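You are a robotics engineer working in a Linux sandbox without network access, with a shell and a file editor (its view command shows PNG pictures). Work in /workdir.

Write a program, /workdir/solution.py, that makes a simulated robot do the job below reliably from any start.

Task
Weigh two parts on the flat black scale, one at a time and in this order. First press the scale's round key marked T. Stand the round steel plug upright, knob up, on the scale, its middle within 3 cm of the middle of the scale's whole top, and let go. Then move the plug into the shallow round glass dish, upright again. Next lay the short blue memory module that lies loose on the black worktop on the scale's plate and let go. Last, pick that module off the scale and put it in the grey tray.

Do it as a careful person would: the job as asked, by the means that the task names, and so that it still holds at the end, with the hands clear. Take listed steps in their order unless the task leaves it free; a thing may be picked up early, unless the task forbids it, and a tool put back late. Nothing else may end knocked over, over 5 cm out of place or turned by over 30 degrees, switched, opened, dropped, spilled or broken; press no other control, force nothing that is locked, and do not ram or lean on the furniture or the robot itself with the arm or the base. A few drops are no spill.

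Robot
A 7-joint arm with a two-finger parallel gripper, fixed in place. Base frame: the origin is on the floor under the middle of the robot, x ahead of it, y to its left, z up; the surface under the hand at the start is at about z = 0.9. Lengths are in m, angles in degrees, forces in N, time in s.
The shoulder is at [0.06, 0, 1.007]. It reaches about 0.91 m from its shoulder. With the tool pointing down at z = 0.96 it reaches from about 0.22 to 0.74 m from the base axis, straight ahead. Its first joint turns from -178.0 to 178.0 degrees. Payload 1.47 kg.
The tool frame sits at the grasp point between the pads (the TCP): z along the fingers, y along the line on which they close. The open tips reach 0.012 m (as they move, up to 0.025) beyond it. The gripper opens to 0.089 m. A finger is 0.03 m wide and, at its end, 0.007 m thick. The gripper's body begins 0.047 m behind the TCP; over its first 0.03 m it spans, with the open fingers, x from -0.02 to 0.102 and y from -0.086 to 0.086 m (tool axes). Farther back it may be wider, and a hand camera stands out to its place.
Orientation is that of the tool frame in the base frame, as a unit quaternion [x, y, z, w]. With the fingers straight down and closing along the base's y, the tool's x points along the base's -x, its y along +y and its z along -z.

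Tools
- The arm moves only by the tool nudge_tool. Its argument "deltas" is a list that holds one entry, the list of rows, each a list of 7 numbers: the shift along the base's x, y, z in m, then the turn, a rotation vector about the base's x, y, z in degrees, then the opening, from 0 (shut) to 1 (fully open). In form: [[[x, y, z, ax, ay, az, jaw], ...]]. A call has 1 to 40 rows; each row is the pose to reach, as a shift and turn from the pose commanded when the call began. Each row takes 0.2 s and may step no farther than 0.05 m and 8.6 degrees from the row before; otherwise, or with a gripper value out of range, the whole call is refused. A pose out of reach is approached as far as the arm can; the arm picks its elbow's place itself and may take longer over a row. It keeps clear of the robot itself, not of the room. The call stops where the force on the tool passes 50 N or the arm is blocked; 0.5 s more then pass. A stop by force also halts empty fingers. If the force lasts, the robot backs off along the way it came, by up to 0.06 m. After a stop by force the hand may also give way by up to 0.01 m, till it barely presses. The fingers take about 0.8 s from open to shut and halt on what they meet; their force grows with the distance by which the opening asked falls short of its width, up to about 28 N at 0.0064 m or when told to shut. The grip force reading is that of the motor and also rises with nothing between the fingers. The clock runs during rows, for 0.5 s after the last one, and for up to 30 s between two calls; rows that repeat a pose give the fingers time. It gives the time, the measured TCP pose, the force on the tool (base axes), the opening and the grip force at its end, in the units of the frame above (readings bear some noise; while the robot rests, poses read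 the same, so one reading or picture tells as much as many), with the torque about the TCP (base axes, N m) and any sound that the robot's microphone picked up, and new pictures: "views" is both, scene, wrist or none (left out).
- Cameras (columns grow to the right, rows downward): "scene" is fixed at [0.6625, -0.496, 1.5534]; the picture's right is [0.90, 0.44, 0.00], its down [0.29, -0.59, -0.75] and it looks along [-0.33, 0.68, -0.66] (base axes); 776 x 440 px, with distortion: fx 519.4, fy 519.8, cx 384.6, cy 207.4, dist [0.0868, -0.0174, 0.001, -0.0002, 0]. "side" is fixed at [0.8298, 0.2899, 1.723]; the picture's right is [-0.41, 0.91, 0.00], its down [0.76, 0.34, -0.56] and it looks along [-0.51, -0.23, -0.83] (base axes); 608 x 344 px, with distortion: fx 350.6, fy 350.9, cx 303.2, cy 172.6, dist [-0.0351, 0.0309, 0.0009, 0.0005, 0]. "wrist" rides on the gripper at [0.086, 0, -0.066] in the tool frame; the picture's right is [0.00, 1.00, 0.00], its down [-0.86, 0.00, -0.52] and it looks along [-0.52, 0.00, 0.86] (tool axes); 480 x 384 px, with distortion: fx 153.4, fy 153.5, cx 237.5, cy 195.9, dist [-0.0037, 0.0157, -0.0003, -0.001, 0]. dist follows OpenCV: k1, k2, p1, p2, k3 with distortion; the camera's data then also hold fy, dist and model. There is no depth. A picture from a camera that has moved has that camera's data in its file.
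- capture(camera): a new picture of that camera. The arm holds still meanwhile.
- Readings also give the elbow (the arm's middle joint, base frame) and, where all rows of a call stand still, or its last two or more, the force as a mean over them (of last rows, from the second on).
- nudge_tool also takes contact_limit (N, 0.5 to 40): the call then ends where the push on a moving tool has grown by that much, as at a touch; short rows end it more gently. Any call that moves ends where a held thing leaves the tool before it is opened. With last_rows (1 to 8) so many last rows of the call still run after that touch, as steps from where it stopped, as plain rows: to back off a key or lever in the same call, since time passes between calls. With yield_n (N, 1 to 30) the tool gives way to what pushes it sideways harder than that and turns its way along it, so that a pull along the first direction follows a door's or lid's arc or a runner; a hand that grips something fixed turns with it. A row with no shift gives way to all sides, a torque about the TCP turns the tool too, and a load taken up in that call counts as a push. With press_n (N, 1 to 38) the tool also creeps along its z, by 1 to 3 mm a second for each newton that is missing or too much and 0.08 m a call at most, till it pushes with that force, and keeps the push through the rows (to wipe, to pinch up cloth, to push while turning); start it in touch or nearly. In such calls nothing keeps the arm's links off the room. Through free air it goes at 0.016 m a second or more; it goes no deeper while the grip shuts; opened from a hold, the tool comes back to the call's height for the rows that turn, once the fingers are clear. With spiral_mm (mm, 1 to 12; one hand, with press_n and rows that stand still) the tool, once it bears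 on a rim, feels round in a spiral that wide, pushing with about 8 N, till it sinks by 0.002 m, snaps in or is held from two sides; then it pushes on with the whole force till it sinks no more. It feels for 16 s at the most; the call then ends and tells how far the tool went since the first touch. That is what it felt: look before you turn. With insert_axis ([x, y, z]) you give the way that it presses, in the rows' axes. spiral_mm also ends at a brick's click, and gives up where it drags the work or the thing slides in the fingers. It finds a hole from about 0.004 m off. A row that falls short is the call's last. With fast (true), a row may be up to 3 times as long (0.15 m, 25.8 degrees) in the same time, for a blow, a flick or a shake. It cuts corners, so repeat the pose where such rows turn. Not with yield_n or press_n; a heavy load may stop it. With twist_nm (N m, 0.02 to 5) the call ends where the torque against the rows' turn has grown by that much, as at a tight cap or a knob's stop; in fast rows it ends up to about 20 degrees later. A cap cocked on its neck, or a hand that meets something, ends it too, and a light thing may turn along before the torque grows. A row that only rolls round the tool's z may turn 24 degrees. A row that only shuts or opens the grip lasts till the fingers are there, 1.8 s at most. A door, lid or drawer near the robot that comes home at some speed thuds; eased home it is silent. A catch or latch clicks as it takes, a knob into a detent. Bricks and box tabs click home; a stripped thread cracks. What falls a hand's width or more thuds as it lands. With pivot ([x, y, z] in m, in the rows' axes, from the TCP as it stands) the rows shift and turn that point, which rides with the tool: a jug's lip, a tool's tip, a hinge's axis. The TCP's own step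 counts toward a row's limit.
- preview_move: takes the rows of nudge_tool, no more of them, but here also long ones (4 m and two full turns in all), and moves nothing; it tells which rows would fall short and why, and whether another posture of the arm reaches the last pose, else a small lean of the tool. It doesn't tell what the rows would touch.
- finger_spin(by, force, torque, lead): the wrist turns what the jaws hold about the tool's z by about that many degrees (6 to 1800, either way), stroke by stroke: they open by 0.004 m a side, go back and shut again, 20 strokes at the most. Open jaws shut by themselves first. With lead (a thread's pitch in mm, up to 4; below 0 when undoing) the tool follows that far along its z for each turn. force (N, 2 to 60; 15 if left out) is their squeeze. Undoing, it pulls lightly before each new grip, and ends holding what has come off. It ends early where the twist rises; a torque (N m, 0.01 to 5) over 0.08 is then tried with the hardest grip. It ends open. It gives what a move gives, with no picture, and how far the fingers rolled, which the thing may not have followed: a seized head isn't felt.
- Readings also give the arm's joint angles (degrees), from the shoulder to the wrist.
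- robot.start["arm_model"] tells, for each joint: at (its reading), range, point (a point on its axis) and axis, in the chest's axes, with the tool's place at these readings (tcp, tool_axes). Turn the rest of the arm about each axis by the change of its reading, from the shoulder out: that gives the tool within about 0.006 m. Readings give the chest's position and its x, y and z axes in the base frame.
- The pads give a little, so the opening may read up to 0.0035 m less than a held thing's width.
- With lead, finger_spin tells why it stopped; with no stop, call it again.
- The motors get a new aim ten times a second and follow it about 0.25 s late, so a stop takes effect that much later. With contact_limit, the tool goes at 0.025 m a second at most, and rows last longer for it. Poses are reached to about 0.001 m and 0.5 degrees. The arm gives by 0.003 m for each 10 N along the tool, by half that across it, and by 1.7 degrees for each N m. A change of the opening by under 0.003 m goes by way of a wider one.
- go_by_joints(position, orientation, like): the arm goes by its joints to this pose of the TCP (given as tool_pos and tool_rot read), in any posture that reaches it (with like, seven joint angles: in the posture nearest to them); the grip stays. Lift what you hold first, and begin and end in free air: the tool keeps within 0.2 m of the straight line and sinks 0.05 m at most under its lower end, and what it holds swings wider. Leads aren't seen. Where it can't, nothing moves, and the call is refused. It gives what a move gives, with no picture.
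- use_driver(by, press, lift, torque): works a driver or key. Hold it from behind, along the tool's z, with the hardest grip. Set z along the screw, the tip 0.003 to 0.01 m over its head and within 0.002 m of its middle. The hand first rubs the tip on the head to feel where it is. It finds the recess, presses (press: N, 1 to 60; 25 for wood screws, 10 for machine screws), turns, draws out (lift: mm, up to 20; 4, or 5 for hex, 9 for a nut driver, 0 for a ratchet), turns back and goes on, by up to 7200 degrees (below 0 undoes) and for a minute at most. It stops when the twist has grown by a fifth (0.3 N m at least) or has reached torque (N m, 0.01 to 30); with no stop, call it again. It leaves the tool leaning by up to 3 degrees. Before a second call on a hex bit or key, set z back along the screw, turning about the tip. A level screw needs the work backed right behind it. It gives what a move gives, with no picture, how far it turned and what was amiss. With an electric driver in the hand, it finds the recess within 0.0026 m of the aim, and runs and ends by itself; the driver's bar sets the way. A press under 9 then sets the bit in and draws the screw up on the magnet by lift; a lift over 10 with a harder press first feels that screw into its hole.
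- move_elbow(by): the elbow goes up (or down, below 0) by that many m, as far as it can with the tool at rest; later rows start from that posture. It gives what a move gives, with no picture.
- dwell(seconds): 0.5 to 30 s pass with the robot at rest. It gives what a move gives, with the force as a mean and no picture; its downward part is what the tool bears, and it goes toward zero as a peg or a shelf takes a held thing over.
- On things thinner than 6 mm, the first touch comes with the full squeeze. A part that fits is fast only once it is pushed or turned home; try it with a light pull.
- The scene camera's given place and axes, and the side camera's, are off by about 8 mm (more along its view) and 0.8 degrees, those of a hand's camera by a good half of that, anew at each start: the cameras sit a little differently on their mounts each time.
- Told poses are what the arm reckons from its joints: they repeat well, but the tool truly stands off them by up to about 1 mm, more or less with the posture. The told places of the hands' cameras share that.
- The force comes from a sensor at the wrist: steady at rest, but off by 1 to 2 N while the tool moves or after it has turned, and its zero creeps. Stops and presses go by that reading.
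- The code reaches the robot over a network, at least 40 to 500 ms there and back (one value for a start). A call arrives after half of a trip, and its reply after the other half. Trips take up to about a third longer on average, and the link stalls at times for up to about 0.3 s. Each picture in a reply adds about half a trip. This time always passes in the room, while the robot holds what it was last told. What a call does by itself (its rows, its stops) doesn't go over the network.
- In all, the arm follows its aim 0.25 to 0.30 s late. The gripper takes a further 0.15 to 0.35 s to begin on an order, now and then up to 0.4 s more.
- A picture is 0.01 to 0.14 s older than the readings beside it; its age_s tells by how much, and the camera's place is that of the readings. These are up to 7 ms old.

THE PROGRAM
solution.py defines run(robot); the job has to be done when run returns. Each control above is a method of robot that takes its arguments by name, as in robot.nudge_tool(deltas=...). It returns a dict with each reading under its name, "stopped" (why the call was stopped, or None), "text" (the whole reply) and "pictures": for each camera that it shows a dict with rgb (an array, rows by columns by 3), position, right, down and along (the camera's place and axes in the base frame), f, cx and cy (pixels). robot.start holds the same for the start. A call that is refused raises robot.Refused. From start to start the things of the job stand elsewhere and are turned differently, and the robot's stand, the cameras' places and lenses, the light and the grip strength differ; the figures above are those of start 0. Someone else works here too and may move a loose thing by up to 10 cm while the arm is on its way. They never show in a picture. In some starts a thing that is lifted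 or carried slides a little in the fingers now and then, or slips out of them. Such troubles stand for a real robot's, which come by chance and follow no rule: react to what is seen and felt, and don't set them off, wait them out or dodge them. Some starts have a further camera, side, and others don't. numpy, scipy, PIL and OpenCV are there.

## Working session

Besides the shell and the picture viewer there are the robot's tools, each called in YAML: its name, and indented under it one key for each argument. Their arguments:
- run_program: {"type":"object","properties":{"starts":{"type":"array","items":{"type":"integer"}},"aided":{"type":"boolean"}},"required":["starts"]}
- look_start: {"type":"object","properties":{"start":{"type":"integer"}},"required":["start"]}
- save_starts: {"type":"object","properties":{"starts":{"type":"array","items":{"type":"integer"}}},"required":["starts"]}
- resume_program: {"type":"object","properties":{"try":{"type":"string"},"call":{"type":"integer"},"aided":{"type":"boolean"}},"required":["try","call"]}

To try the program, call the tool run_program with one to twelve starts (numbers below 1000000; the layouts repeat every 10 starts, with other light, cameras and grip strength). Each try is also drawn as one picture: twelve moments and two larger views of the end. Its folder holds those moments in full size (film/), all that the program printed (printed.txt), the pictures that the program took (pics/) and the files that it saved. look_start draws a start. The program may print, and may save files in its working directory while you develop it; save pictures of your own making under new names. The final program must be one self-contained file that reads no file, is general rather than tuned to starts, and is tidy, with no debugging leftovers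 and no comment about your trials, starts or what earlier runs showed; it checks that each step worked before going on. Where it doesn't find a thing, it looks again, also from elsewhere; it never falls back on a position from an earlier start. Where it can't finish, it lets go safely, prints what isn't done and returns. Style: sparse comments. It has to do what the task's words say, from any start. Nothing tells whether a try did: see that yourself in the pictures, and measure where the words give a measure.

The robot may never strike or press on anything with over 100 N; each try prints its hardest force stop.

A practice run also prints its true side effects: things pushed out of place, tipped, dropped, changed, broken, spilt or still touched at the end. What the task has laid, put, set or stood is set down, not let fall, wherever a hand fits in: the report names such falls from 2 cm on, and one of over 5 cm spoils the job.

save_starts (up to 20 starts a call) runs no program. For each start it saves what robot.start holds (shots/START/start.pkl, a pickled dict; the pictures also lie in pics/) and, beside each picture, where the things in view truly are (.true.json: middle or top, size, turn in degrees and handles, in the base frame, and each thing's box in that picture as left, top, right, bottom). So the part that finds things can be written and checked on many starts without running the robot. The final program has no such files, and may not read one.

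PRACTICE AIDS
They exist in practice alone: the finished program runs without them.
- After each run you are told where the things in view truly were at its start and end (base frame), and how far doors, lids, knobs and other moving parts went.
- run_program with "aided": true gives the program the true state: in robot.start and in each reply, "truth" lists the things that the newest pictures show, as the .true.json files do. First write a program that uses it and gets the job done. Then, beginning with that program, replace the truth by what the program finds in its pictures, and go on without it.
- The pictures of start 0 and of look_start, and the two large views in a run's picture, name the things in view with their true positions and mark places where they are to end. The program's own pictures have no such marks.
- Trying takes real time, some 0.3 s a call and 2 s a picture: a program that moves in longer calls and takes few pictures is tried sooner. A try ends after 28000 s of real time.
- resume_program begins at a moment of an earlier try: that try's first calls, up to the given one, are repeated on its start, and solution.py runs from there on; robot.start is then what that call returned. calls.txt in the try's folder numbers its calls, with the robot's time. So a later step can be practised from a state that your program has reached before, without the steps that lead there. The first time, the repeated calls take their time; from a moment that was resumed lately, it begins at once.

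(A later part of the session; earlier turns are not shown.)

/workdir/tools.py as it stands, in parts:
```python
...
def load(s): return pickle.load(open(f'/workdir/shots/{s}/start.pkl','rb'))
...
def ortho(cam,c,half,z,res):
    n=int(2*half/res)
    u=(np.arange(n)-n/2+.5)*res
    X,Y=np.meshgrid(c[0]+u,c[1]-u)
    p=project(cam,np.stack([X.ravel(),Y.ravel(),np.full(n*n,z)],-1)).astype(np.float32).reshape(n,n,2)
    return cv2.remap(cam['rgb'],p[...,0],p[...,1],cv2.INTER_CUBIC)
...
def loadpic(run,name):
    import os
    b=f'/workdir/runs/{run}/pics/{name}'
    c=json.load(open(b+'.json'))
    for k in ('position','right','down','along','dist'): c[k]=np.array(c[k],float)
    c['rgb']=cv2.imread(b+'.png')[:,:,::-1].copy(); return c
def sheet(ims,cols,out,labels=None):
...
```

```bash
cd /workdir && cat cam.py vision.py
```

```text
# ---------------------------------------------------------------- pictures

def blur(image, sigma):
    return cv2.GaussianBlur(image, (0, 0), sigma)


def balanced(rgb):
    """Takes out the colour cast, judged by the greys, which are the coolest large part of the room."""
    soft = blur(rgb, 2)
    red, green, blue = soft[(soft.max(-1) < 240) & (soft.min(-1) > 15)].T
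    if len(green) < 1000:
        return rgb
    return rgb / np.float32([np.percentile(red / green, 30), 1, np.percentile(blue / green, 70)])


class Picture:
    """One camera picture. `mount` is the camera's shift and turn from its told place, in its own axes."""

    def __init__(self, data, mount=None, opening=None):
        self.data = data
        self.rgb = balanced(np.asarray(data['rgb'], np.float32))
        self.place(np.zeros(6) if mount is None else mount)
        self.clear = np.ones(self.rgb.shape[:2], np.float32)
        if opening is not None:
            self.hide_hand(opening)

    def place(self, mount):
        told = np.array([self.data[k] for k in ('right', 'down', 'along')], float)
        self.origin = np.asarray(self.data['position'], float) + mount[:3] @ told
        self.axes = Rotation.from_rotvec(mount[3:]).as_matrix().T @ told

    def lens(self, q):
        d = self.data
        depth = np.maximum(q[..., 2], 1e-3)
        x, y = q[..., 0] / depth, q[..., 1] / depth
        k1, k2, p1, p2, k3 = d.get('dist', np.zeros(5))
        r2 = np.minimum(x * x + y * y, 5.0)
        gain = 1 + r2 * (k1 + r2 * (k2 + r2 * k3))
        u = x * gain + 2 * p1 * x * y + p2 * (r2 + 2 * x * x)
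        v = y * gain + 2 * p2 * x * y + p1 * (r2 + 2 * y * y)
        return np.stack([d['f'] * u + d['cx'], d.get('fy', d['f']) * v + d['cy']], -1)

    def project(self, points):
        return self.lens((np.asarray(points) - self.origin) @ self.axes.T)

    def hide_hand(self, opening):
        """Marks the pixels that the gripper's fingers and body cover."""
        tool_to_camera = np.array([[0, 1, 0], [-.856, 0, -.517], [-.517, 0, .856]])
        tip = tip_reach(opening)
        sections = [(tip + .003, .012), (tip - .015, .013), (tip - .021, .019), (tip - .05, .033), (-.05, .06)]
        for side in (1, -1):
            rings = [[(x, side * (opening / 2 + y), z) for x in (-.018, .018) for y in (-.004, thick)]
                     for z, thick in sections]
            for a, b in zip(rings, rings[1:]):
                pixels = self.lens((np.array(a + b) - [.0863, 0, -.065]) @ tool_to_camera.T)
                cv2.fillConvexPoly(self.clear, cv2.convexHull(pixels.astype(np.int32)), 0)
        self.clear[int(self.data['cy'] + .6 * self.data['f']):] = 0

    def sample(self, points):
        """The colours at a 2-D array of points in the room, and whether each point is in view."""
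        pixels = self.project(points).astype(np.float32)
        u, v = pixels[..., 0], pixels[..., 1]
        return (cv2.remap(self.rgb, u, v, cv2.INTER_CUBIC, borderMode=cv2.BORDER_REPLICATE),
                cv2.remap(self.clear, u, v, cv2.INTER_LINEAR) > .99)


def grid(centre, half, z, cell):
    """Points of a level square; columns run along x, rows along y."""
    steps = np.arange(-round(half / cell), round(half / cell) + 1) * cell
    x, y = np.meshgrid(centre[0] + steps, centre[1] + steps)
    return np.stack([x, y, np.full_like(x, z)], -1)


def box_outline(length, width, centre=(0, 0), corner=.003, spacing=.002):
    """Rows of [x, y, outward normal] along the straight parts of a rectangle."""
    rows = []
    for axis, across, along in ((0, length, width), (1, width, length)):
        for side in (1, -1):
            for t in np.linspace(corner - along / 2, along / 2 - corner, int(along / spacing)):
                rows.append([side * across / 2, t, side, 0] if axis == 0 else [t, side * across / 2, 0, side])
    return np.array(rows) + [*centre, 0, 0]


def ring_outline(radius, centre=(0, 0), count=120):
    a = np.linspace(0, 2 * np.pi, count, endpoint=False)
    return np.c_[radius * np.cos(a) + centre[0], radius * np.sin(a) + centre[1], np.cos(a), np.sin(a)]


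# ---------------------------------------------------------------- finding things

def ramp(value, low, high):
    return np.clip((value - low) / (high - low), 0, 1)


def band_mean(image, seen, inner, outer, cell):
    """At each place, the mean of the image over the ring between two radii."""
    r = np.hypot(*grid((0, 0), outer, 0, cell)[..., :2].T)
    kernel = ((r >= inner) & (r <= outer)).astype(np.float32)
    weight = seen.astype(np.float32)
    return cv2.filter2D(image * weight, -1, kernel) / (cv2.filter2D(weight, -1, kernel) + .02 * kernel.sum())


def brightness(rgb):
    return np.log(np.maximum(rgb.mean(-1), 0) + 12)


def yellowness(rgb):
    return (rgb[..., :2].mean(-1) - rgb[..., 2]) / (np.maximum(rgb.mean(-1), 0) + 15)


def blueness(rgb):
    return (rgb[..., 2] - rgb[..., :2].max(-1)) / (np.maximum(rgb.mean(-1), 0) + 25)


def edge_field(rgb, seen, sharpness):
    """Edge direction as a complex number of doubled angle; its size is near 1 on any clean edge or line."""
    grey = rgb.mean(-1)
    layers = np.dstack([grey, 1.5 * (rgb[..., 2] - grey), 1.5 * (rgb[..., 0] - rgb[..., 1])]) / np.sqrt(
        np.maximum(blur(grey, 3 * sharpness), 0) + 20)[..., None]
    layers = blur(layers, .7 * sharpness)
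    gx, gy = cv2.Sobel(layers, -1, 1, 0), cv2.Sobel(layers, -1, 0, 1)
    seen = cv2.erode(seen.astype(np.uint8), np.ones((3, 3), np.uint8), iterations=int(sharpness + 1))
    parts = np.dstack([(gx * gx - gy * gy).sum(-1), 2 * (gx * gy).sum(-1), (gx * gx + gy * gy).sum(-1)])
    real, imag, energy = cv2.split(blur(parts * seen[..., None], .8 * sharpness))
    noise = np.percentile(energy[seen > 0], 25) if seen.any() else 1.0
    return 1.4 * (real + 1j * imag) / (energy + blur(energy, 3 * sharpness) + 2 * noise + 1e-4)


def scale_colours(rgb, seen, cell):
    light = brightness(rgb)
    return ramp(band_mean(light, seen, 0, .012, cell) - band_mean(light, seen, .034, .044, cell), 0, .3)


def plug_colours(rgb, seen, cell):
    inside = band_mean(yellowness(rgb), seen, .012, .03, cell)
    around = band_mean(yellowness(rgb), seen, .04, .05, cell)
    shine = band_mean(brightness(rgb), seen, .012, .03, cell) - band_mean(brightness(rgb), seen, .04, .05, cell)
    return .4 + .6 * np.maximum(ramp(around - inside, .01, .07), ramp(shine, .1, .4))


def dish_colours(rgb, seen, cell):
    inside = band_mean(yellowness(rgb), seen, 0, .028, cell)
    around = band_mean(yellowness(rgb), seen, .041, .05, cell)
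    shade = band_mean(brightness(rgb), seen, 0, .028, cell) - band_mean(brightness(rgb), seen, .041, .05, cell)
    return 1 - .5 * np.maximum(ramp(around - inside, .08, .16), ramp(np.abs(shade), .4, .8))


def tray_colours(rgb, seen, cell):
    return ramp(band_mean(brightness(rgb), seen, 0, .05, cell), np.log(40), np.log(70))


def module_colours(rgb, seen, cell):
    blue = np.clip(blueness(rgb) - .04, 0, .12)
    inside = band_mean(blue, seen, 0, .028, cell)
    return ramp(inside - band_mean(blue, seen, .038, .05, cell), .003, .018) * (1 - .6 * ramp(inside, .065, .09))


# parts: (height over what it stands on, outline); turn: the angle after which it looks the same;
# bases: the heights that it may stand on; good: the least score that counts; view: the TCP's height for a look
Shape = namedtuple('Shape', 'name parts turn colours bases cell good view')
Found = namedtuple('Found', 'place yaw score picture')

DISPLAY_OUTLINE = box_outline(*DISPLAY_SIZE, spacing=.0015)
SCALE_OUTLINE = np.r_[DISPLAY_OUTLINE, box_outline(*SCALE_SIZE, (DISPLAY_TO_MIDDLE, 0), .02, .005)]
TRAY_OUTLINE = np.concatenate([box_outline(*np.subtract(TRAY_SIZE, rim), corner=.012, spacing=.004)
                               for rim in (0, .009)])
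MODULE_OUTLINE = np.concatenate([
    box_outline(*MODULE_SIZE, spacing=.0015), [[x, -.0118, 0, 1] for x in np.linspace(-.03, .03, 24)],
    *(box_outline(.0105, .0085, (x, y), .002, .003) for x in (-.0245, .0245) for y in (-.0042, .0068))])

SCALE = Shape('scale', [(SCALE_HEIGHT, SCALE_OUTLINE)], 360, scale_colours,
              bases=[TABLE], cell=.002, good=.48, view=1.04)
DISPLAY = SCALE._replace(name='display', parts=[(SCALE_HEIGHT, DISPLAY_OUTLINE)], turn=180, cell=.001)
PLUG = Shape('plug', [(.002, ring_outline(PLUG_RADIUS)), (.006, ring_outline(.0275, count=50))], 0, plug_colours,
             bases=[TABLE, TABLE + TRAY_FLOOR, TABLE + SCALE_HEIGHT], cell=.001, good=.5, view=1.02)
DISH = Shape('dish', [(DISH_HEIGHT, ring_outline(.037))], 0, dish_colours,
             bases=[TABLE], cell=.001, good=.43, view=1.0)
TRAY = Shape('tray', [(TRAY_HEIGHT, TRAY_OUTLINE)], 180, tray_colours,
             bases=[TABLE], cell=.002, good=.48, view=1.04)
MODULE = Shape('module', [(.002, MODULE_OUTLINE)], 360, module_colours,
               bases=[TABLE + .003, TABLE + SCALE_HEIGHT], cell=.001, good=.28, view=1.02)


def score_map(picture, shape, centre, half, base, cell, yaws):
    """How well the shape fits at each place of a level grid, and at which yaw."""
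    layers = []
    for height, outline in shape.parts:
        points = grid(centre, half, base + height, cell)
        rgb, seen = picture.sample(points)
        if not layers:
            colours = shape.colours(rgb, seen, cell)
            size = next_fast_len(len(rgb) + int(np.abs(outline[:, :2]).max() * 1.2 / cell))
        pixel = (picture.origin[2] - base) / picture.data['f']
        field = edge_field(rgb, seen, max(.8, .7 * pixel / cell))
        layers.append((fft2(field.astype(np.complex64), (size, size)), outline))
    count = sum(len(outline) for _, outline in layers)
    best = np.full(seen.shape, -1.0, np.float32)
    best_yaw = np.zeros(seen.shape, np.float32)
    for yaw in yaws:
        total = 0
        for spectrum, outline in layers:
            cells = np.rint(-turned(outline[:, :2], yaw) / cell).astype(int) % size
            kernel = np.zeros((size, size), np.complex64)
            np.add.at(kernel, (cells[:, 1], cells[:, 0]), (turned(outline[:, 2:], yaw) @ [1, -1j]) ** 2)
            total = total + spectrum * fft2(kernel)
        score = ifft2(total).real[:len(best), :len(best)] / count
        best_yaw[score > best] = yaw
        best = np.maximum(best, score)
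    return best * colours, best_yaw


def all_yaws(shape, cell):
    extent = np.abs(shape.parts[0][1][:, :2]).max()
    return np.arange(0, shape.turn, np.degrees(2 * cell / extent)) if shape.turn else [0.0]


def peak(picture, shape, centre, half, base, cell, yaws):
    margin = np.abs(shape.parts[0][1][:, :2]).max() * 1.2 + .012
    score, yaw = score_map(picture, shape, centre, half + margin, base, cell, yaws)
    points = grid(centre, half + margin, base, cell)
    score[np.linalg.norm(points[..., :2] - centre[:2], axis=-1) > half] = -1
    k = np.unravel_index(score.argmax(), score.shape)
    return Found(points[k], float(yaw[k]), float(score[k]), picture)


def find(picture, shape, near, within):
    """The best fit of the shape near a place."""
    cell = shape.cell
    rough = max((peak(picture, shape, near, within, base, cell, all_yaws(shape, cell)) for base in shape.bases),
                key=lambda found: found.score)
    yaws = rough.yaw + np.linspace(-3, 3, 9) if shape.turn else [0.0]
    return peak(picture, shape, rough.place, 3 * cell, rough.place[2], cell / 2, yaws)


def search(pictures, shape):
    """Places within reach where several of the pictures agree on the shape, the likeliest first."""
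    centre, half, cell = (.38, .15), .5, max(.002, 1.5 * shape.cell)
    points = grid(centre, half, TABLE, cell)
    slack = cv2.getStructuringElement(cv2.MORPH_ELLIPSE, (2 * round(.016 / cell) + 1,) * 2)
    votes = np.zeros(points.shape[:2], np.float32)
    for base in shape.bases:
        scores = [score_map(picture, shape, centre, half, base, cell, all_yaws(shape, cell))[0]
                  for picture in pictures]
        votes = np.maximum(votes, sum(np.maximum(cv2.dilate(score, slack) / shape.good - .6, 0) for score in scores))
    radius = np.linalg.norm(points[..., :2] - SHOULDER[:2], axis=-1)
    votes = blur(votes, .006 / cell) * (radius > .18) * (radius < .78)
    least = max(.5, .6 * votes.max())
    places = []
    while len(places) < 3 and votes.max() > least:
        places.append(points[np.unravel_index(votes.argmax(), votes.shape)])
        votes[np.linalg.norm(points[..., :2] - places[-1][:2], axis=-1) < .1] = 0
    return places


def display_edges(picture, points, normals, span):
    """The pixels where the bright display ends along each normal, their normals, and which are trustworthy."""
    rgb, seen = picture.sample(points[:, None] + np.linspace(-span, span, 41)[:, None] * normals[:, None])
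    fall = -np.gradient(cv2.GaussianBlur(rgb[..., 1], (0, 0), 1.5, sigmaY=.01), axis=1)
    k = np.clip(fall.argmax(1), 1, 39)
    before, top, after = (fall[np.arange(len(k)), k + d] for d in (-1, 0, 1))
    k = k + np.clip(.5 * (before - after) / np.minimum(before - 2 * top + after, -1e-6), -1, 1)
    edge = points + (k / 20 - 1)[:, None] * span * normals
    pixels = picture.project(edge)
    along = picture.project(edge + .001 * np.cross([0, 0, 1], normals)) - pixels
    across = along[:, ::-1] * [1, -1] / np.linalg.norm(along, axis=1, keepdims=True)
    return pixels, across, seen.all(1) & (top > .3 * np.median(top))


def fit_mount(views):
    """The wrist camera's true mount, from several views of the scale's display, and the misfit in pixels."""
    def outline(x, y, yaw, size=DISPLAY_SIZE):
        points = turned(DISPLAY_OUTLINE[:, :2] * size / DISPLAY_SIZE, yaw) + [x, y]
        return (np.insert(points, 2, TABLE + SCALE_HEIGHT, axis=1),
                np.insert(turned(DISPLAY_OUTLINE[:, 2:], yaw), 2, 0, axis=1))

    def misfit(q):
        points = outline(*q[6:9], q[9:])[0]
        errors = []
        for view, (pixels, across, usable) in zip(views, edges):
            view.picture.place(q[:6])
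            errors.append(((view.picture.project(points) - pixels) * across).sum(1)[usable])
        return np.concatenate(errors)

    first = views[0].yaw
    edges = [display_edges(view.picture, *outline(*view.place[:2], first + (view.yaw - first + 90) % 180 - 90), .004)
             for view in views]
    q = np.r_[np.zeros(6), views[0].place[:2], first, DISPLAY_SIZE]
    for _ in range(3):
        q = least_squares(lambda q: np.r_[misfit(q), q[:3] / .013, q[3:6] / .027], q, loss='soft_l1', f_scale=.3,
                          x_scale=np.r_[[.001] * 8, 1, .001, .001]).x
        error = float(np.median(np.abs(misfit(q))))
        edges = [display_edges(view.picture, *outline(*q[6:9], q[9:]), .003) for view in views]
    return q[:6], error


def free_end(tray):
    """The place for the module: that half of the tray's floor which shows the least colour."""
    ends = [tray.place + side * .042 * heading(tray.yaw) for side in (1, -1)]

    def clutter(end):
        rgb, seen = tray.picture.sample(grid(end, .032, TABLE + TRAY_FLOOR, .001))
        rgb = blur(rgb, 1)
        return np.mean(np.where(seen, np.ptp(rgb, axis=-1) > .2 * (rgb.mean(-1) + 20), .05))

    return min(ends, key=clutter)


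def inside(points, centre, yaw, size):
    return np.all(np.abs(turned(points[..., :2] - centre[:2], -yaw)) < np.divide(size, 2), axis=-1)


def open_ground(module, walls):
    """The shift that slides the module to plain ground nearby; walls are (centre, yaw, size) of raised things."""
    points = grid(module.place, .15, module.place[2], .002)
    rgb, seen = module.picture.sample(points)
    light = blur(np.log(np.maximum(rgb, 0) + 25), .8)
    edges = np.hypot(cv2.Sobel(light, -1, 1, 0), cv2.Sobel(light, -1, 0, 1)).max(-1) / 8
    rough = np.where(seen, ramp(edges, .04, .12), .2)
    for wall in walls:
        rough[inside(points, *wall) != inside(module.place, *wall)] = 2
    rough[inside(points, module.place, module.yaw, np.add(MODULE_SIZE, .008))] = 0

    def cost(shift):
        way = np.any([inside(points, module.place + k * shift, module.yaw, MODULE_SIZE)
                      for k in np.linspace(0, 1, 6)], axis=0)
        room = inside(points, module.place + shift, module.yaw, (.06, .07))
        return 2 * rough[room].sum() + rough[way].sum() + 1500 * np.linalg.norm(shift)

    return min((length * heading(module.yaw + angle) for length in (.02, .035, .05, .07, .09)
                for angle in range(0, 360, 15)), key=cost)
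```

```bash
cd /workdir && cat job.py; cat dev_log.py dev_args.py dev_resume.py lg.sh tools.py; ls
```

```text
# ---------------------------------------------------------------- looking about

class Lookout:
    """Finds things roughly in a survey of the bench, and exactly with the wrist camera close up."""

    # radius, height and turn of the hand, and the azimuths at which it stops
    SURVEYS = [(.42, 1.11, 80, (70, 45, 20, -5)), (.40, 1.13, 40, (80, 55, 30, 5, -15)),
               (.38, 1.12, 125, (75, 50, 25, 0))]

    def __init__(self, robot, arm):
        self.robot = robot
        self.arm = arm
        self.mount = np.zeros(6)
        self.surveys = 0
        self.fixed_views = []
        self.wrist_views = []
        self.last = {}

    def capture(self, camera):
        return self.robot.capture(camera=camera)['pictures'][camera]

    def snap(self, pose):
        try:
            self.arm.travel(pose, rest=1, picture=True)
        except FellShort:
            pass
        data = (self.arm.reply.get('pictures') or {}).get('wrist') or self.capture('wrist')
        return Picture(data, self.mount, self.arm.opening)

    def survey(self):
        radius, height, turn, azimuths = self.SURVEYS[self.surveys % len(self.SURVEYS)]
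        self.surveys += 1
        self.arm.rise()
        self.arm.move(np.r_[at(self.arm.pose, height), self.arm.pose[3:]], width=0)
        self.wrist_views = []
        for az in azimuths:
            self.wrist_views.append(self.snap(level(SHOULDER + radius * heading(az), height, az + turn)))
            if az == azimuths[0]:
                self.fixed_views = [Picture(self.capture(camera)) for camera in ('scene', 'side')
                                    if camera in self.robot.start['pictures']]

    def look(self, shape, place, height, turn=80, offset=.03):
        """Looks at a place, and once more from closer by if the thing stands aside; None if it is not seen."""
        for _ in range(3):
            yaw = azimuth(place) + turn
            found = find(self.snap(level(place + offset * heading(yaw), height, yaw)), shape, place, .12)
            centred = distance(found.place, place) < .025
            if centred and found.score >= shape.good:
                self.last[shape.name] = found.place
                return found
            if centred or found.score < .75 * shape.good:
                break
            place = found.place
        return None

    def guesses(self, shape):
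        if shape.name in self.last:
            yield self.last[shape.name]
        elif self.wrist_views:
            yield from search(self.wrist_views + self.fixed_views, shape)[:1]
        for _ in self.SURVEYS:
            self.survey()
            yield from search(self.wrist_views + self.fixed_views, shape)

    def locate(self, shape):
        for place in self.guesses(shape):
            for turn in (80, 35):
                found = self.look(shape, place, shape.view, turn)
                if found:
                    return found
        raise NotFound(f'the {shape.name} was not found')

    def calibrate(self, scale):
        views = [find(scale.picture, DISPLAY, scale.place, .01)]
        for turn, height, offset in ((110, .99, .07), (200, 1.04, .06), (110, 1.08, 0), (155, 1.02, .04)):
            yaw = azimuth(scale.place) + turn
            picture = self.snap(level(scale.place + offset * heading(yaw), height, yaw))
            views.append(find(picture, DISPLAY, scale.place, .025))
        views = [view for view in views if view.score >= DISPLAY.good]
        check(len(views) >= 3, "the scale's display was not seen clearly")
        mount, error = fit_mount(views)
        check(error < .6, 'the views of the display did not agree')
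        self.mount = mount
        for picture in self.wrist_views:
            picture.place(mount)


# ---------------------------------------------------------------- the job

# hang: from the TCP down to the thing's underside; origin: the pose in which it was gripped
Load = namedtuple('Load', 'shape hang jaws origin')


def on_scale(scale, from_display):
    return scale.place + from_display * heading(scale.yaw)


def in_tray(module, tray):
    return bool(inside(module.place, tray.place, tray.yaw, np.subtract(TRAY_SIZE, .036)))


class Job:
    def __init__(self, robot):
        self.robot = robot
        self.arm = Arm(robot)
        self.eyes = Lookout(robot, self.arm)
        self.load = None
        self.along_bench = None

    def get_ready(self):
        if not self.eyes.surveys:
            try:
                self.arm.unwind(at(SHOULDER + .4 * heading(25), 1.18))
            except self.robot.Refused:
                pass
        self.eyes.last.clear()
        scale = self.eyes.locate(SCALE._replace(good=.36))    # the camera is still a little off
        self.along_bench = scale.yaw + 90
        self.eyes.calibrate(scale)

    def tare(self):
        arm = self.arm
        scale = self.eyes.locate(SCALE)
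        key = scale.place + DISPLAY_TO_KEY * heading(scale.yaw - 90)
        pose = tips_at(key, TABLE + KEY_HEIGHT, easy_yaw(key), 0)
        arm.travel(pose + [0, 0, .025, 0, 0, 0], width=0)
        arm.lower(pose[2], pose[2] - .009, force=6)
        heard = arm.reply['text']
        arm.rise()
        check('click' in heard + arm.reply['text'], 'the key did not click')

    def weigh_plug(self):
        scale = self.eyes.locate(SCALE)
        self.pick_plug()
        middle = on_scale(scale, DISPLAY_TO_MIDDLE)
        self.set_down(middle, easy_yaw(middle), TABLE + SCALE_HEIGHT)
        self.confirm_on_scale(PLUG, DISPLAY_TO_MIDDLE)

    def store_plug(self):
        dish = self.eyes.locate(DISH)
        self.pick_plug()
        height, turn = self.arm.pose[2], lined_up(dish.place, self.along_bench) - azimuth(dish.place)
        dish = (self.eyes.look(DISH, dish.place, height, turn, .06)
                or self.eyes.look(DISH, dish.place, height, turn + 20, .07))
        check(dish, 'the dish was no longer there')
        self.seat_plug(dish)
        place = self.arm.position
        self.let_go()
        check(distance(self.eyes.locate(PLUG).place, place) < .012, 'the plug did not stay in the dish')

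    def weigh_module(self):
        scale = self.eyes.locate(SCALE)
        self.pick_module(self.eyes.locate(MODULE))
        plate = on_scale(scale, DISPLAY_TO_PLATE)
        self.set_down(plate, easy_yaw(plate), TABLE + SCALE_HEIGHT)
        self.confirm_on_scale(MODULE, DISPLAY_TO_PLATE)

    def store_module(self):
        tray = self.eyes.locate(TRAY)
        module = self.eyes.locate(MODULE)
        if in_tray(module, tray):
            return
        self.pick_module(module)
        crosswise = lined_up(tray.place, tray.yaw + 90) - azimuth(tray.place)
        tray = self.eyes.look(TRAY._replace(good=.36), tray.place, self.arm.pose[2], crosswise, .035)
        check(tray, 'the tray was no longer there')
        place = free_end(tray)
        self.set_down(place, lined_up(place, tray.yaw), TABLE + TRAY_FLOOR)
        check(in_tray(self.eyes.locate(MODULE), self.eyes.locate(TRAY)), 'the module is not in the tray')

    def confirm_on_scale(self, shape, from_display):
        self.robot.dwell(seconds=2)
        thing = self.eyes.locate(shape)
        scale = self.eyes.locate(SCALE)
        check(distance(thing.place, on_scale(scale, from_display)) < .02,
              f'the {shape.name} is not in its place on the scale')

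    def pick_plug(self):
        """Rests the fingertips on the plug's disc, either side of the knob, and grips from just above it."""
        arm = self.arm
        plug = self.eyes.locate(PLUG)
        arm.move(width=PLUG_JAWS)
        plug = self.eyes.look(PLUG, plug.place, plug.place[2] + .08, offset=.02)
        check(plug, 'the plug was not seen from close up')
        pose = tips_at(plug.place, plug.place[2] + PLUG_DISC_HEIGHT, arm.pose[3], PLUG_JAWS)
        arm.travel(pose + [0, 0, .035, 0, 0, 0])
        met = arm.lower(pose[2], TABLE + tip_reach(PLUG_JAWS) - .002)
        check(met and arm.position[2] < pose[2] + .01, 'the fingers did not get down beside the knob')
        underside = arm.tips().min() - PLUG_DISC_HEIGHT
        arm.shift(.0025)
        arm.grasp(.015, .025)
        self.lift(Load(PLUG, arm.position[2] - underside, PLUG_JAWS, arm.pose.copy()))

    def pick_module(self, module):
        arm = self.arm
        arm.move(width=MODULE_JAWS)
        turn = lined_up(module.place, module.yaw) - azimuth(module.place)
        module = self.eyes.look(MODULE, module.place, module.place[2] + .07, turn, .02)
        check(module, 'the module was not seen from close up')
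        try:
            underside = self.straddle(module)
            arm.grasp(.026, .033)
        except Missed:
            arm.release(MODULE_JAWS)
            self.slide_clear()
            raise
        self.lift(Load(MODULE, arm.position[2] - underside, MODULE_JAWS, arm.pose.copy()))

    def straddle(self, module):
        """Feels the ground under each finger, so that both come down beside the thin board's edges."""
        arm = self.arm
        yaw = arm.pose[3] + (module.yaw - arm.pose[3] + 90) % 180 - 90

        def feel(above, expected, roll):
            arm.move(tips_at(module.place, expected + above, yaw, MODULE_JAWS, roll))
            height = arm.pose[2] - above
            check(arm.lower(height, height + TABLE - expected - .006), 'nothing was felt beside the module')
            return arm.tips()

        first = feel(.04, module.place[2] + .003, 10)
        arm.shift(.008)
        second = feel(.012, first.min(), -10)
        arm.shift(.008)
        ground = np.minimum(first, second)
        check(ground.max() < module.place[2] + .01, 'there was no room for the fingers beside the module')
        slope = np.degrees(np.arctan2(ground[1] - ground[0], MODULE_JAWS))
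        return feel(.007, ground.max(), np.clip(.8 * slope, -9, 9)).mean()

    def slide_clear(self):
        """Draws a hemmed-in module to open ground with the fingertips pressed on its back."""
        arm = self.arm
        scale, tray = self.eyes.locate(SCALE), self.eyes.locate(TRAY)
        module = self.eyes.locate(MODULE)
        shift = open_ground(module, [(on_scale(scale, DISPLAY_TO_MIDDLE), scale.yaw, SCALE_SIZE),
                                     (tray.place, tray.yaw, TRAY_SIZE)])
        top = module.place[2] + .003
        arm.travel(tips_at(module.place, top + .04, lined_up(module.place, module.yaw), 0), width=0)
        height = arm.pose[2] - .04
        check(arm.lower(height, height + TABLE - top - .003), 'the module was not felt')
        arm.move(arm.pose + np.r_[shift, 0, 0, 0], step=.003, press_n=3)
        self.eyes.last[MODULE.name] = arm.position
        arm.shift(.012, step=.004)

    def lift(self, load):
        self.load = load
        self.arm.shift(.009, step=.003)
        self.arm.move(level(self.arm.pose, CARRY_HEIGHT + load.hang, self.arm.pose[3]))

    def set_down(self, place, yaw, surface):
        arm = self.arm
        height = surface + self.load.hang
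        arm.travel(level(place, arm.pose[2], yaw))
        met = arm.lower(height, height - .008)
        check(met and arm.position[2] < height + .011, f'the {self.load.shape.name} found no level place')
        self.let_go()

    def let_go(self):
        load, self.load = self.load, None
        self.eyes.last[load.shape.name] = self.arm.position
        if load.shape is MODULE:
            self.arm.grip = None
            self.arm.shift(.001)    # opening fingers that touch the ground would drag it
        self.arm.release(load.jaws)

    def seat_plug(self, dish):
        """The plug barely fits: it goes in tilted, draws the dish along by its low edge and is then levelled."""
        arm = self.arm
        yaw, rim = arm.pose[3], TABLE + DISH_HEIGHT
        arm.travel(level(dish.place + .012 * heading(yaw), arm.pose[2], yaw))
        met = arm.lower(rim + self.load.hang, rim + self.load.hang - .007)
        hang = arm.position[2] - rim
        check(met and hang < self.load.hang + .012, "the dish's rim was not felt")

        def edge_at(ahead, depth, tilt):
            edge = at(dish.place, rim - depth) + ahead * heading(yaw)
            return np.r_[edge - attitude(yaw, tilt).apply([-PLUG_RADIUS, 0, hang]), yaw, tilt, 0]

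        arm.shift(.007)
        arm.move(edge_at(.028, -.007, 15))
        arm.touch(edge_at(.028, .005, 15), 3, .001)
        ahead = .038
        for _ in range(3):
            arm.move(edge_at(ahead, .005, 15), step=.0015)
            arm.follow([edge_at(ahead + .005 * k, .005, 15 * (1 - k)) for k in np.linspace(0, 1, 21)],
                       contact_limit=2.5)
            ahead += .005
            met = arm.touch(edge_at(ahead - .0005, DISH_HEIGHT + .003, 0), step=.0008)
            depth = rim + hang - arm.position[2]
            if depth > DISH_DEPTH - .003:
                check(met and depth < DISH_DEPTH + .0028, 'the plug came down beside the dish')
                return
        raise Missed("the plug caught on the dish's rim")

    def clear_hand(self):
        """Puts back what is still held, or notes where it fell, and lifts the hand."""
        arm, load = self.arm, self.load
        if load and arm.grip:
            try:
                height = max(arm.pose[2], CARRY_HEIGHT + load.hang)
                arm.move(np.r_[at(arm.pose, height), arm.pose[3:]])
                arm.move(np.r_[at(load.origin, height), load.origin[3:]])
                arm.lower(load.origin[2], TABLE + load.hang - .004)
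            except Slipped:
                pass
        if load:
            self.let_go()
        else:
            arm.release(max(arm.width, min(arm.opening + .008, MAX_OPENING)))

    def attempt(self, step):
        """Repeats a step till it has worked; returns what went wrong last if it never does."""
        trouble = None
        for _ in range(ATTEMPTS):
            try:
                step()
                return None
            except NotFound as error:
                self.clear_hand()
                return str(error)
            except (Missed, self.robot.Refused) as error:
                trouble = str(error)
                self.clear_hand()
        return trouble


def run(robot):
    job = Job(robot)
    steps = [('find the scale', job.get_ready),
             ('press the T key', job.tare),
             ('stand the plug on the scale', job.weigh_plug),
             ('put the plug in the dish', job.store_plug),
             ('lay the module on the scale', job.weigh_module),
             ('put the module in the tray', job.store_module)]
    for k, (name, step) in enumerate(steps):
        trouble = job.attempt(step)
        if trouble:
            print(f'Stopped because {trouble}. Not done: ' + '; '.join(name for name, _ in steps[k:]) + '.')
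            break
    else:
        print('All steps are done.')
    job.arm.rise()


# ---- dev logging
_LOG=open('log.txt','w'); _R=[None]; _T={}; _N=[0]
def _log(*a):
    r=_R[0]; print(f"[{r.arm.reply['time_s']:.0f}]" if r else '',*a,file=_LOG,flush=True)
_NAMES={'plug':'plug','dish':'glass dish','module':'laptop memory module','tray':'laptop tray','scale':'bench scale pan','display':'bench scale pan'}
_find=find
def find(picture,shape,near,within):
    f=_find(picture,shape,near,within); e=''
    for t in _R[0].arm.reply.get('truth',[]):
        if t['name']==_NAMES[shape.name] and not (shape.name=='module' and t['size'][2]<.0025):
            c=np.array(t.get('centre',t.get('top')))
            if shape.name in('scale','display'): c=c-.104*heading(45)
            e=f"err {1000*distance(c,f.place):.1f}"
    _log('  find',shape.name,f.place.round(3),f'y{f.yaw:.0f} s{f.score:.2f} d{1000*distance(near,f.place):.0f}',e); return f
_search=search
def search(p,shape):
    r=_search(p,shape); _log('  search',shape.name,[q[:2].round(3).tolist() for q in r]); return r
_fit=fit_mount
def fit_mount(v):
    m,e=_fit(v); _log('  mount',m.round(5).tolist(),round(e,2)); return m,e
_check=check
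def check(c,t):
    if not c: _log('MISS',t,_R[0].arm.reply['stopped'],_R[0].arm.position,_R[0].arm.opening); print('MISS',t)
    _check(c,t)
_follow=Arm.follow
def _f(self,poses,*a,**k):
    try: ok=_follow(self,poses,*a,**k)
    except Slipped: _log('SLIP',self.position,self.opening); print('SLIP',self.position); raise
    if not ok: _log('    stop',self.reply['stopped'][:28],self.pose.round(4).tolist(),'tips',self.tips().round(4))
    return ok
Arm.follow=_f
_grasp=Arm.grasp
def _g(self,*a):
    try: _grasp(self,*a)
    finally: _log('    grasp',self.opening)
Arm.grasp=_g
_att=Job.attempt
def _a(self,step):
    _R[0]=self; _log('STEP',step.__name__); return _att(self,step)
Job.attempt=_a

MOUNT=[0.00329, 0.00596, 0.00345, -0.00354, 0.00708, -0.00106]
STEPS=['weigh_module','store_module']

def run(robot):
    import re
    job=Job(robot); _R[0]=job
    job.eyes.mount=np.array(MOUNT); job.along_bench=135
    job.arm.release(.038)
    for st in STEPS:
        print(st, job.attempt(getattr(job,st)))
#!/bin/bash
# lg.sh RUN : compact stats of the dev logs of a run
cd /workdir; python - "$@" <<'PY'
import sys,re,glob,collections
for pre in sys.argv[1:]:
  for f in sorted(glob.glob(f'runs/{pre}_start*/log.txt')):
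    S=collections.defaultdict(list); E=collections.defaultdict(list); ev=[]; step=''
    for l in open(f):
        m=re.search(r'find (\w+).* s(-?[\d.]+) d(\d+) ?(?:err ([\d.]+))?',l)
        if m:
            S[m[1]].append(float(m[2]))
            if m[4] and step!='get_ready': E[m[1]].append(float(m[4]))
            if int(m[3])>25: ev.append(f'{step}:{m[1]} aside {m[3]} s{m[2]}')
        if 'STEP' in l: step=l.split()[-1]
        if 'MISS' in l or 'SLIP' in l: ev.append(step+':'+l.strip()[:70])
        if 'mount' in l: ev.append('cal'+l.split()[-1])
    print(f.split('/')[1],' '.join(f"{k[:4]} {min(v):.2f}"+(f"/{max(E[k]):.0f}mm" if E[k] else '') for k,v in S.items()),ev)
PY
import pickle, json, numpy as np, cv2, glob
def load(s): return pickle.load(open(f'/workdir/shots/{s}/start.pkl','rb'))
def truth(s):
    out={}
    for c in ('scene','wrist','side'):
        try: t=json.load(open(f'/workdir/shots/{s}/pics/000_{c}.true.json'))
        except FileNotFoundError: continue
        for th in t['things']:
            k=th['name']; 
            key=(k,tuple(th.get('centre',th.get('top'))))
            out.setdefault(key,th)
    return list(out.values())
def project(cam,P):
    P=np.atleast_2d(np.array(P,float))-cam['position']
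    z=P@cam['along']; x=P@cam['right']/z; y=P@cam['down']/z
    k1,k2,p1,p2,k3=cam['dist']; r2=x*x+y*y; g=1+k1*r2+k2*r2**2+k3*r2**3
    xd=x*g+2*p1*x*y+p2*(r2+2*x*x); yd=y*g+p1*(r2+2*y*y)+2*p2*x*y
    return np.stack([cam['f']*xd+cam['cx'],cam['fy']*yd+cam['cy']],-1)
def ortho(cam,c,half,z,res):
    n=int(2*half/res)
    u=(np.arange(n)-n/2+.5)*res
    X,Y=np.meshgrid(c[0]+u,c[1]-u)
    p=project(cam,np.stack([X.ravel(),Y.ravel(),np.full(n*n,z)],-1)).astype(np.float32).reshape(n,n,2)
    return cv2.remap(cam['rgb'],p[...,0],p[...,1],cv2.INTER_CUBIC)
def get(s,name):
    return [t for t in truth(s) if t['name']==name]
def loadpic(run,name):
    import os
    b=f'/workdir/runs/{run}/pics/{name}'
    c=json.load(open(b+'.json'))
    for k in ('position','right','down','along','dist'): c[k]=np.array(c[k],float)
    c['rgb']=cv2.imread(b+'.png')[:,:,::-1].copy(); return c
def sheet(ims,cols,out,labels=None):
    h=max(i.shape[0] for i in ims); w=max(i.shape[1] for i in ims)
    rows=-(-len(ims)//cols); S=np.zeros((rows*h,cols*w,3),np.uint8)
    for k,i in enumerate(ims):
        if i.ndim==2: i=np.dstack([i]*3)
        i=np.ascontiguousarray(np.clip(i,0,255).astype(np.uint8)[:,:,::-1])
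        if labels: cv2.putText(i,str(labels[k]),(3,14),0,.45,(0,255,255),1)
        S[k//cols*h:k//cols*h+i.shape[0],k%cols*w:k%cols*w+i.shape[1]]=i
    cv2.imwrite(out,S)
arm.py
build.sh
cam.py
dev_args.py
dev_collect.py
dev_log.py
dev_resume.py
exp_aided_ok.py
head.py
job.py
lg.sh
mounts.pkl
pics
runs
shots
solution.py
start0
t0.py
t_cal.py
t_neg.py
t_s2.py
t_survey.py
t_vis.py
tools.py
v
vision.py
```

```bash
cd /workdir && ls runs | tail -30; ls runs/010_start22 runs/010_start22/pics | head -120; cat runs/010_start22/log.txt | head -120
```

```text
002_start8
003_start2
004_start2
005_start2
006_start0
006_start1
006_start3
006_start4
006_start5
006_start6
007_start7
007_start8
007_start9
008_start8
009_start0
009_start3
009_start4
009_start8
010_start20
010_start21
010_start22
010_start23
010_start24
010_start25
010_start26
010_start27
010_start28
010_start29
011_start22
runs/010_start22:
calls.txt
film
film.png
log.txt
pics
printed.txt
solution.py

runs/010_start22/pics:
000_scene.json
000_scene.png
000_side.json
000_side.png
000_wrist.json
000_wrist.png
003_wrist.json
003_wrist.png
005_scene.json
005_scene.png
006_side.json
006_side.png
007_wrist.json
007_wrist.png
008_wrist.json
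008_wrist.png
010_wrist.json
010_wrist.png
011_wrist.json
011_wrist.png
014_wrist.json
014_wrist.png
017_wrist.json
017_wrist.png
018_wrist.json
018_wrist.png
020_wrist.json
020_wrist.png
021_wrist.json
021_wrist.png
030_wrist.json
030_wrist.png
031_wrist.json
031_wrist.png
034_wrist.json
034_wrist.png
054_wrist.json
054_wrist.png
055_wrist.json
055_wrist.png
056_wrist.json
056_wrist.png
058_wrist.json
058_wrist.png
060_wrist.json
060_wrist.png
070_wrist.json
070_wrist.png
087_wrist.json
087_wrist.png
088_wrist.json
088_wrist.png
090_wrist.json
090_wrist.png
093_wrist.json
093_wrist.png
113_wrist.json
113_wrist.png
115_wrist.json
115_wrist.png
116_wrist.json
116_wrist.png
118_wrist.json
118_wrist.png
135_wrist.json
135_wrist.png
137_wrist.json
137_wrist.png
139_wrist.json
139_wrist.png
156_wrist.json
156_wrist.png
157_wrist.json
157_wrist.png
160_wrist.json
160_wrist.png
176_wrist.json
176_wrist.png
177_wrist.json
177_wrist.png
180_wrist.json
180_wrist.png
196_wrist.json
196_wrist.png
197_wrist.json
197_wrist.png
200_wrist.json
200_wrist.png
216_wrist.json
216_wrist.png
217_wrist.json
217_wrist.png
220_wrist.json
220_wrist.png
236_wrist.json
236_wrist.png
237_wrist.json
237_wrist.png
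239_wrist.json
239_wrist.png
[0] STEP get_ready
[16]   search scale [[0.572, -0.066]]
[21]   find scale [ 0.578 -0.069  0.9  ] y45 s0.66 d7 
[21]   find display [ 0.578 -0.07   0.9  ] y45 s0.86 d1 
[25]   find display [ 0.582 -0.067  0.9  ] y45 s0.61 d4 
[30]   find display [ 0.582 -0.055  0.9  ] y45 s1.01 d15 
[34]   find display [ 0.582 -0.068  0.9  ] y45 s1.00 d5 
[37]   find display [ 0.585 -0.061  0.9  ] y45 s1.00 d10 
[37]   mount [0.00329, 0.00596, 0.00345, -0.00354, 0.00708, -0.00106] 0.07
[37] STEP tare
[41]   find scale [ 0.576 -0.06   0.9  ] y45 s0.70 d9 
[53]     stop stopped in row 27: the force [0.6155, -0.099, 0.9434, 70.0498, 0.0938, -0.0658] tips [0.9178 0.9178]
[54] STEP weigh_plug
[56]   find scale [ 0.576 -0.06   0.9  ] y45 s0.74 d0 
[56]   search plug [[0.4, 0.034]]
[64]   find plug [0.404 0.038 0.9  ] y0 s0.77 d6 
[68]   find plug [0.404 0.039 0.9  ] y0 s0.84 d1 
[76]     stop stopped in row 15: the force [0.4041, 0.0393, 0.9305, 86.3518, 0.0052, -0.162] tips [0.9057 0.9056]
[79]     grasp 0.0203
[90]     stop stopped in row 19: the force [0.6355, 0.0006, 0.9512, 80.0215, 0.1332, 0.3369] tips [0.9251 0.9253]
[99]   find plug [0.636 0.    0.918] y0 s0.83 d1 
[101]   find scale [ 0.576 -0.061  0.9  ] y45 s0.73 d1 
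[101] STEP store_plug
[101]   search dish [[0.346, 0.126]]
[106]   find dish [0.352 0.127 0.9  ] y0 s0.65 d7 
[110]   find plug [0.636 0.    0.918] y0 s0.82 d0 
[113]   find plug [0.636 0.    0.918] y0 s0.85 d0 
[121]     stop stopped in row 17: the force [0.6363, -0.0004, 0.9484, 80.3446, -0.2354, -0.1012] tips [0.9236 0.9235]
[124]     grasp 0.0203
[130]   find dish [0.353 0.126 0.9  ] y0 s0.78 d1 
[138]     stop stopped in row 18: the force [0.3444, 0.1348, 0.9477, 134.9718, 0.0439, -0.1058] tips [0.9218 0.9217]
[155]     stop stopped in row 11: the force [0.3467, 0.1333, 0.9366, 135.5886, 0.3615, 0.0238] tips [0.9106 0.9106]
[161]   find plug [0.347 0.133 0.904] y0 s0.78 d1 
[161] STEP weigh_module
[165]   find scale [ 0.576 -0.06   0.9  ] y45 s0.73 d1 
[165]   search module [[0.624, 0.264]]
[173]   find module [0.631 0.268 0.903] y116 s0.52 d8 
[177]   find module [0.631 0.268 0.903] y116 s0.53 d1 
[187]     stop stopped in row 23: the force [0.6268, 0.2662, 0.9282, 116.5395, -0.293, 10.0735] tips [0.8987 0.9065]
[193]     stop stopped in row 4: the force  [0.6354, 0.2704, 0.9321, 116.4095, -0.073, -9.8971] tips [0.9104 0.9027]
[199]     stop stopped in row 15: the force [0.6293, 0.2676, 0.9266, 116.3278, 0.342, 4.6642] tips [0.8992 0.9029]
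[200]     grasp 0.0301
[204] SLIP [0.6291 0.2676 0.9696] 0.0
[205]     stop stopped in row 1: the held t [0.6291, 0.2676, 0.9696, 116.4021, -0.0974, -0.0604] tips [0.944 0.944]
[212]   find scale [ 0.576 -0.06   0.9  ] y45 s0.74 d0 
[216]   find module [0.607 0.253 0.903] y129 s0.68 d27 
[218]   find module [0.606 0.253 0.903] y129 s0.63 d0 
[222]   find module [0.607 0.253 0.903] y129 s0.66 d1 
[231]     stop stopped in row 16: the force [0.603, 0.2503, 0.9321, 128.8243, 0.0177, 10.0636] tips [0.9026 0.9105]
[238]     stop stopped in row 12: the force [0.6104, 0.2557, 0.9312, 128.7166, -0.0621, -10.2115] tips [0.9097 0.9017]
[244]     stop stopped in row 15: the force [0.6071, 0.2536, 0.9278, 128.6631, -0.1194, -1.0748] tips [0.9028 0.902 ]
[246] MISS the fingers did not close on it None [0.607  0.2536 0.9277] 0.0
[246]     grasp 0.0
[253]   find scale [ 0.576 -0.061  0.9  ] y45 s0.72 d1 
[258]   find module [0.61  0.256 0.903] y127 s0.58 d4 
[262]   find module [0.611 0.256 0.903] y127 s0.56 d1 
[271]     stop stopped in row 16: the force [0.6069, 0.2529, 0.9319, 127.5845, 0.0625, 10.0035] tips [0.9024 0.9103]
[278]     stop stopped in row 12: the force [0.6144, 0.2584, 0.9312, 127.194, 0.1777, -9.9067] tips [0.9095 0.9018]
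[284]     stop stopped in row 15: the force [0.6107, 0.2556, 0.9278, 127.1772, -0.0027, -1.0245] tips [0.9028 0.902 ]
[286] MISS the fingers did not close on it None [0.6107 0.2556 0.9277] 0.0
[286]     grasp 0.0
[293]   find scale [ 0.576 -0.06   0.9  ] y45 s0.71 d1 
[297]   find module [0.61  0.256 0.903] y127 s0.58 d1 
[301]   find module [0.611 0.256 0.903] y127 s0.58 d1 
[310]     stop stopped in row 16: the force [0.6071, 0.2531, 0.9319, 127.5802, 0.113, 9.9011] tips [0.9025 0.9102]
[318]     stop stopped in row 12: the force [0.6143, 0.2585, 0.9309, 127.4736, -0.1545, -9.7945] tips [0.9092 0.9015]
[324]     stop stopped in row 16: the force [0.6109, 0.2556, 0.9278, 127.1271, 0.1004, -0.9744] tips [0.9028 0.902 ]
[326] MISS the fingers did not close on it None [0.6108 0.2555 0.9276] 0.0
[326]     grasp 0.0
[333]   find scale [ 0.576 -0.06   0.9  ] y45 s0.71 d0 
[337]   find module [0.61  0.256 0.903] y125 s0.52 d1 
[341]   find module [0.61  0.256 0.903] y125 s0.51 d0 
[350]     stop stopped in row 16: the force [0.6062, 0.2527, 0.9319, 125.6308, 0.0492, 9.7024] tips [0.9026 0.9102]
[357]     stop stopped in row 12: the force [0.6139, 0.2586, 0.9308, 125.2696, -0.0714, -9.5964] tips [0.909  0.9015]
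[364]     stop stopped in row 15: the force [0.6103, 0.2559, 0.9279, 125.3321, 0.0206, -1.5378] tips [0.9031 0.9019]
[365] MISS the fingers did not close on it None [0.6102 0.2559 0.9277] 0.0
[365]     grasp 0.0
[372]   find scale [ 0.577 -0.061  0.9  ] y46 s0.71 d1 
[377]   find module [0.608 0.256 0.903] y128 s0.52 d2 
[381]   find module [0.609 0.255 0.903] y128 s0.52 d1 
[390]     stop stopped in row 16: the force [0.6056, 0.2519, 0.9318, 128.2154, -0.0892, 9.9072] tips [0.9024 0.9101]
[397]     stop stopped in row 12: the force [0.6129, 0.2577, 0.9308, 128.0057, 0.0569, -9.7958] tips [0.9091 0.9014]
[404]     stop stopped in row 15: the force [0.6093, 0.2558, 0.9276, 128.201, -0.0649, -1.1774] tips [0.9027 0.9018]
[405] MISS the fingers did not close on it None [0.6093 0.2558 0.9275] 0.0
[405]     grasp 0.0
[413]   find scale [ 0.576 -0.06   0.9  ] y45 s0.72 d1 
[417]   find module [0.608 0.256 0.903] y129 s0.55 d1 
[421]   find module [0.609 0.255 0.903] y129 s0.55 d1 
[431]     stop stopped in row 17: the force [0.6055, 0.2521, 0.932, 128.8243, 0.0177, 10.0636] tips [0.9025 0.9104]
[438]     stop stopped in row 12: the force [0.6121, 0.2582, 0.9311, 128.8736, -0.022, -10.0545] tips [0.9095 0.9016]
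[444]     stop stopped in row 16: the force [0.6086, 0.2558, 0.9276, 128.922, 0.1299, -1.3353] tips [0.9027 0.9017]
[446] MISS the fingers did not close on it None [0.6085 0.2557 0.9275] 0.0
[446]     grasp 0.0
[453]   find scale [ 0.576 -0.061  0.9  ] y45 s0.71 d1 
[457]   find module [0.607 0.255 0.903] y131 s0.54 d2 
[462]   find module [0.608 0.255 0.903] y131 s0.54 d1 
[471]     stop stopped in row 16: the force [0.6045, 0.2517, 0.9319, 130.3601, 0.1045, 10.1628] tips [0.9024 0.9103]
[478]     stop stopped in row 12: the force [0.6112, 0.2581, 0.9309, 130.8531, -0.3486, -10.0007] tips [0.9093 0.9014]
[485]     stop stopped in row 16: the force [0.6083, 0.2557, 0.9276, 130.7165, 0.2694, -1.137] tips [0.9027 0.9018]
[487] MISS the fingers did not close on it None [0.6071 0.2556 0.9278] 0.0
[487]     grasp 0.0
```

```bash
cd /workdir && cat shots/2/pics/000_scene.true.json | python -c "
import json,sys
for t in json.load(sys.stdin)['things']: print({k:v for k,v in t.items() if k!='box'})"; ./lg.sh 010
```

```text
{'name': 'bench scale tare button', 'centre': [0.615, -0.099, 0.919], 'handles': [[0.615, -0.099, 0.921]], 'moves': 'slides', 'axis': [0.0, 0.0, -1.0], 'now': -0.0, 'shut_open': [0.0, 0.002]}
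{'name': 'plug', 'centre': [0.403, 0.038, 0.913], 'size': [0.068, 0.068, 0.027], 'yaw': -64.0, 'tilt': 0, 'foot_top_z': [0.9, 0.927], 'handles': [[0.403, 0.038, 0.922]]}
{'name': 'bench scale pan', 'top': [0.649, 0.013, 0.918], 'size': [0.146, 0.14], 'yaw': -45.0}
{'name': 'glass dish', 'centre': [0.352, 0.126, 0.907], 'size': [0.076, 0.076, 0.015], 'yaw': 137.0, 'tilt': 0, 'foot_top_z': [0.9, 0.915]}
{'name': 'laptop memory module', 'centre': [0.631, 0.268, 0.905], 'size': [0.068, 0.03, 0.003], 'yaw': 117.0, 'tilt': 2, 'foot_top_z': [0.902, 0.907]}
{'name': 'laptop tray', 'centre': [0.425, 0.241, 0.916], 'size': [0.19, 0.124, 0.032], 'yaw': -45.0, 'tilt': 0, 'foot_top_z': [0.9, 0.932]}
{'name': 'laptop memory module', 'centre': [0.386, 0.253, 0.905], 'size': [0.068, 0.03, 0.002], 'yaw': -38.0, 'tilt': 0, 'foot_top_z': [0.904, 0.906]}
{'name': 'bench scale', 'centre': [0.636, 0.0, 0.909], 'size': [0.17, 0.22, 0.018], 'yaw': -45.0, 'tilt': 0, 'foot_top_z': [0.9, 0.918]}
{'name': 'memory module', 'centre': [0.63, 0.291, 0.902], 'size': [0.133, 0.032, 0.003], 'yaw': -54.0, 'tilt': 2, 'foot_top_z': [0.9, 0.905]}
{'name': 'memory module', 'centre': [0.634, 0.332, 0.901], 'size': [0.133, 0.03, 0.002], 'yaw': -54.0, 'tilt': 0, 'foot_top_z': [0.9, 0.902]}
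{'name': 'thick silicone tubing', 'centre': [0.638, 0.461, 1.087], 'corners': [[0.636, 0.477, 1.045], [0.636, 0.477, 1.045], [0.645, 0.444, 1.128], [0.645, 0.444, 1.128]], 'top_z': 1.128}
010_start20 scal 0.60 disp 0.75 plug 0.76 dish 0.67 modu 0.49 tray 0.55 ['cal0.1']
010_start21 scal 0.58 disp 0.83 plug 0.65 dish 0.63 modu 0.48 tray 0.58 ['cal0.09']
010_start22 scal 0.66 disp 0.61 plug 0.77 dish 0.65 modu 0.51 ['cal0.07', 'weigh_module:[204] SLIP [0.6291 0.2676 0.9696] 0.0', 'weigh_module:module aside 27 s0.68', 'weigh_module:[246] MISS the fingers did not close on it None [0.607  0.2536 0.9277]', 'weigh_module:[286] MISS the fingers did not close on it None [0.6107 0.2556 0.9277]', 'weigh_module:[326] MISS the fingers did not close on it None [0.6108 0.2555 0.9276]', 'weigh_module:[365] MISS the fingers did not close on it None [0.6102 0.2559 0.9277]', 'weigh_module:[405] MISS the fingers did not close on it None [0.6093 0.2558 0.9275]', 'weigh_module:[446] MISS the fingers did not close on it None [0.6085 0.2557 0.9275]', 'weigh_module:[487] MISS the fingers did not close on it None [0.6071 0.2556 0.9278]']
010_start23 scal 0.57 disp 0.66 plug 0.62 dish 0.48 modu 0.46 tray 0.54 ['cal0.18', 'store_module:[259] SLIP [0.5455 0.1866 0.9373] 0.0']
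010_start24 scal 0.62 disp 0.84 plug 0.71 dish 0.68 modu 0.47 tray 0.65 ['cal0.07', 'store_module:[238] SLIP [0.5132 0.1581 0.969 ] 0.0']
010_start25 scal 0.62 disp 0.71 plug 0.65 dish 0.69 modu 0.50 tray 0.49 ['cal0.19', 'store_module:[275] SLIP [0.5619 0.0224 0.9691] 0.0']
010_start26 scal 0.68 disp 0.78 plug 0.66 dish 0.62 modu 0.48 tray 0.56 ['cal0.09', 'weigh_plug:plug aside 55 s0.75']
010_start27 scal 0.42 []
010_start28 scal 0.63 disp 0.76 plug 0.70 dish 0.74 modu 0.50 tray 0.57 ['cal0.15']
010_start29 scal 0.66 disp 0.93 plug 0.72 dish 0.67 modu 0.51 tray 0.55 ['cal0.09', 'weigh_module:[186] SLIP [ 0.6127 -0.023   0.9684] 0.0']
```

```bash
cd /workdir && python - <<'E'
from tools import *
ims=[]
for n,c in (('088_wrist',(.62,.28)),('115_wrist',(.62,.28)),('118_wrist',(.62,.28)),('239_wrist',(.62,.28))):
    p=loadpic('010_start22',n)
    ims.append(ortho(p,c,.13,.902,.0005))
sheet(ims,2,'v/slot.png')
E
```

```text
(no output)
```

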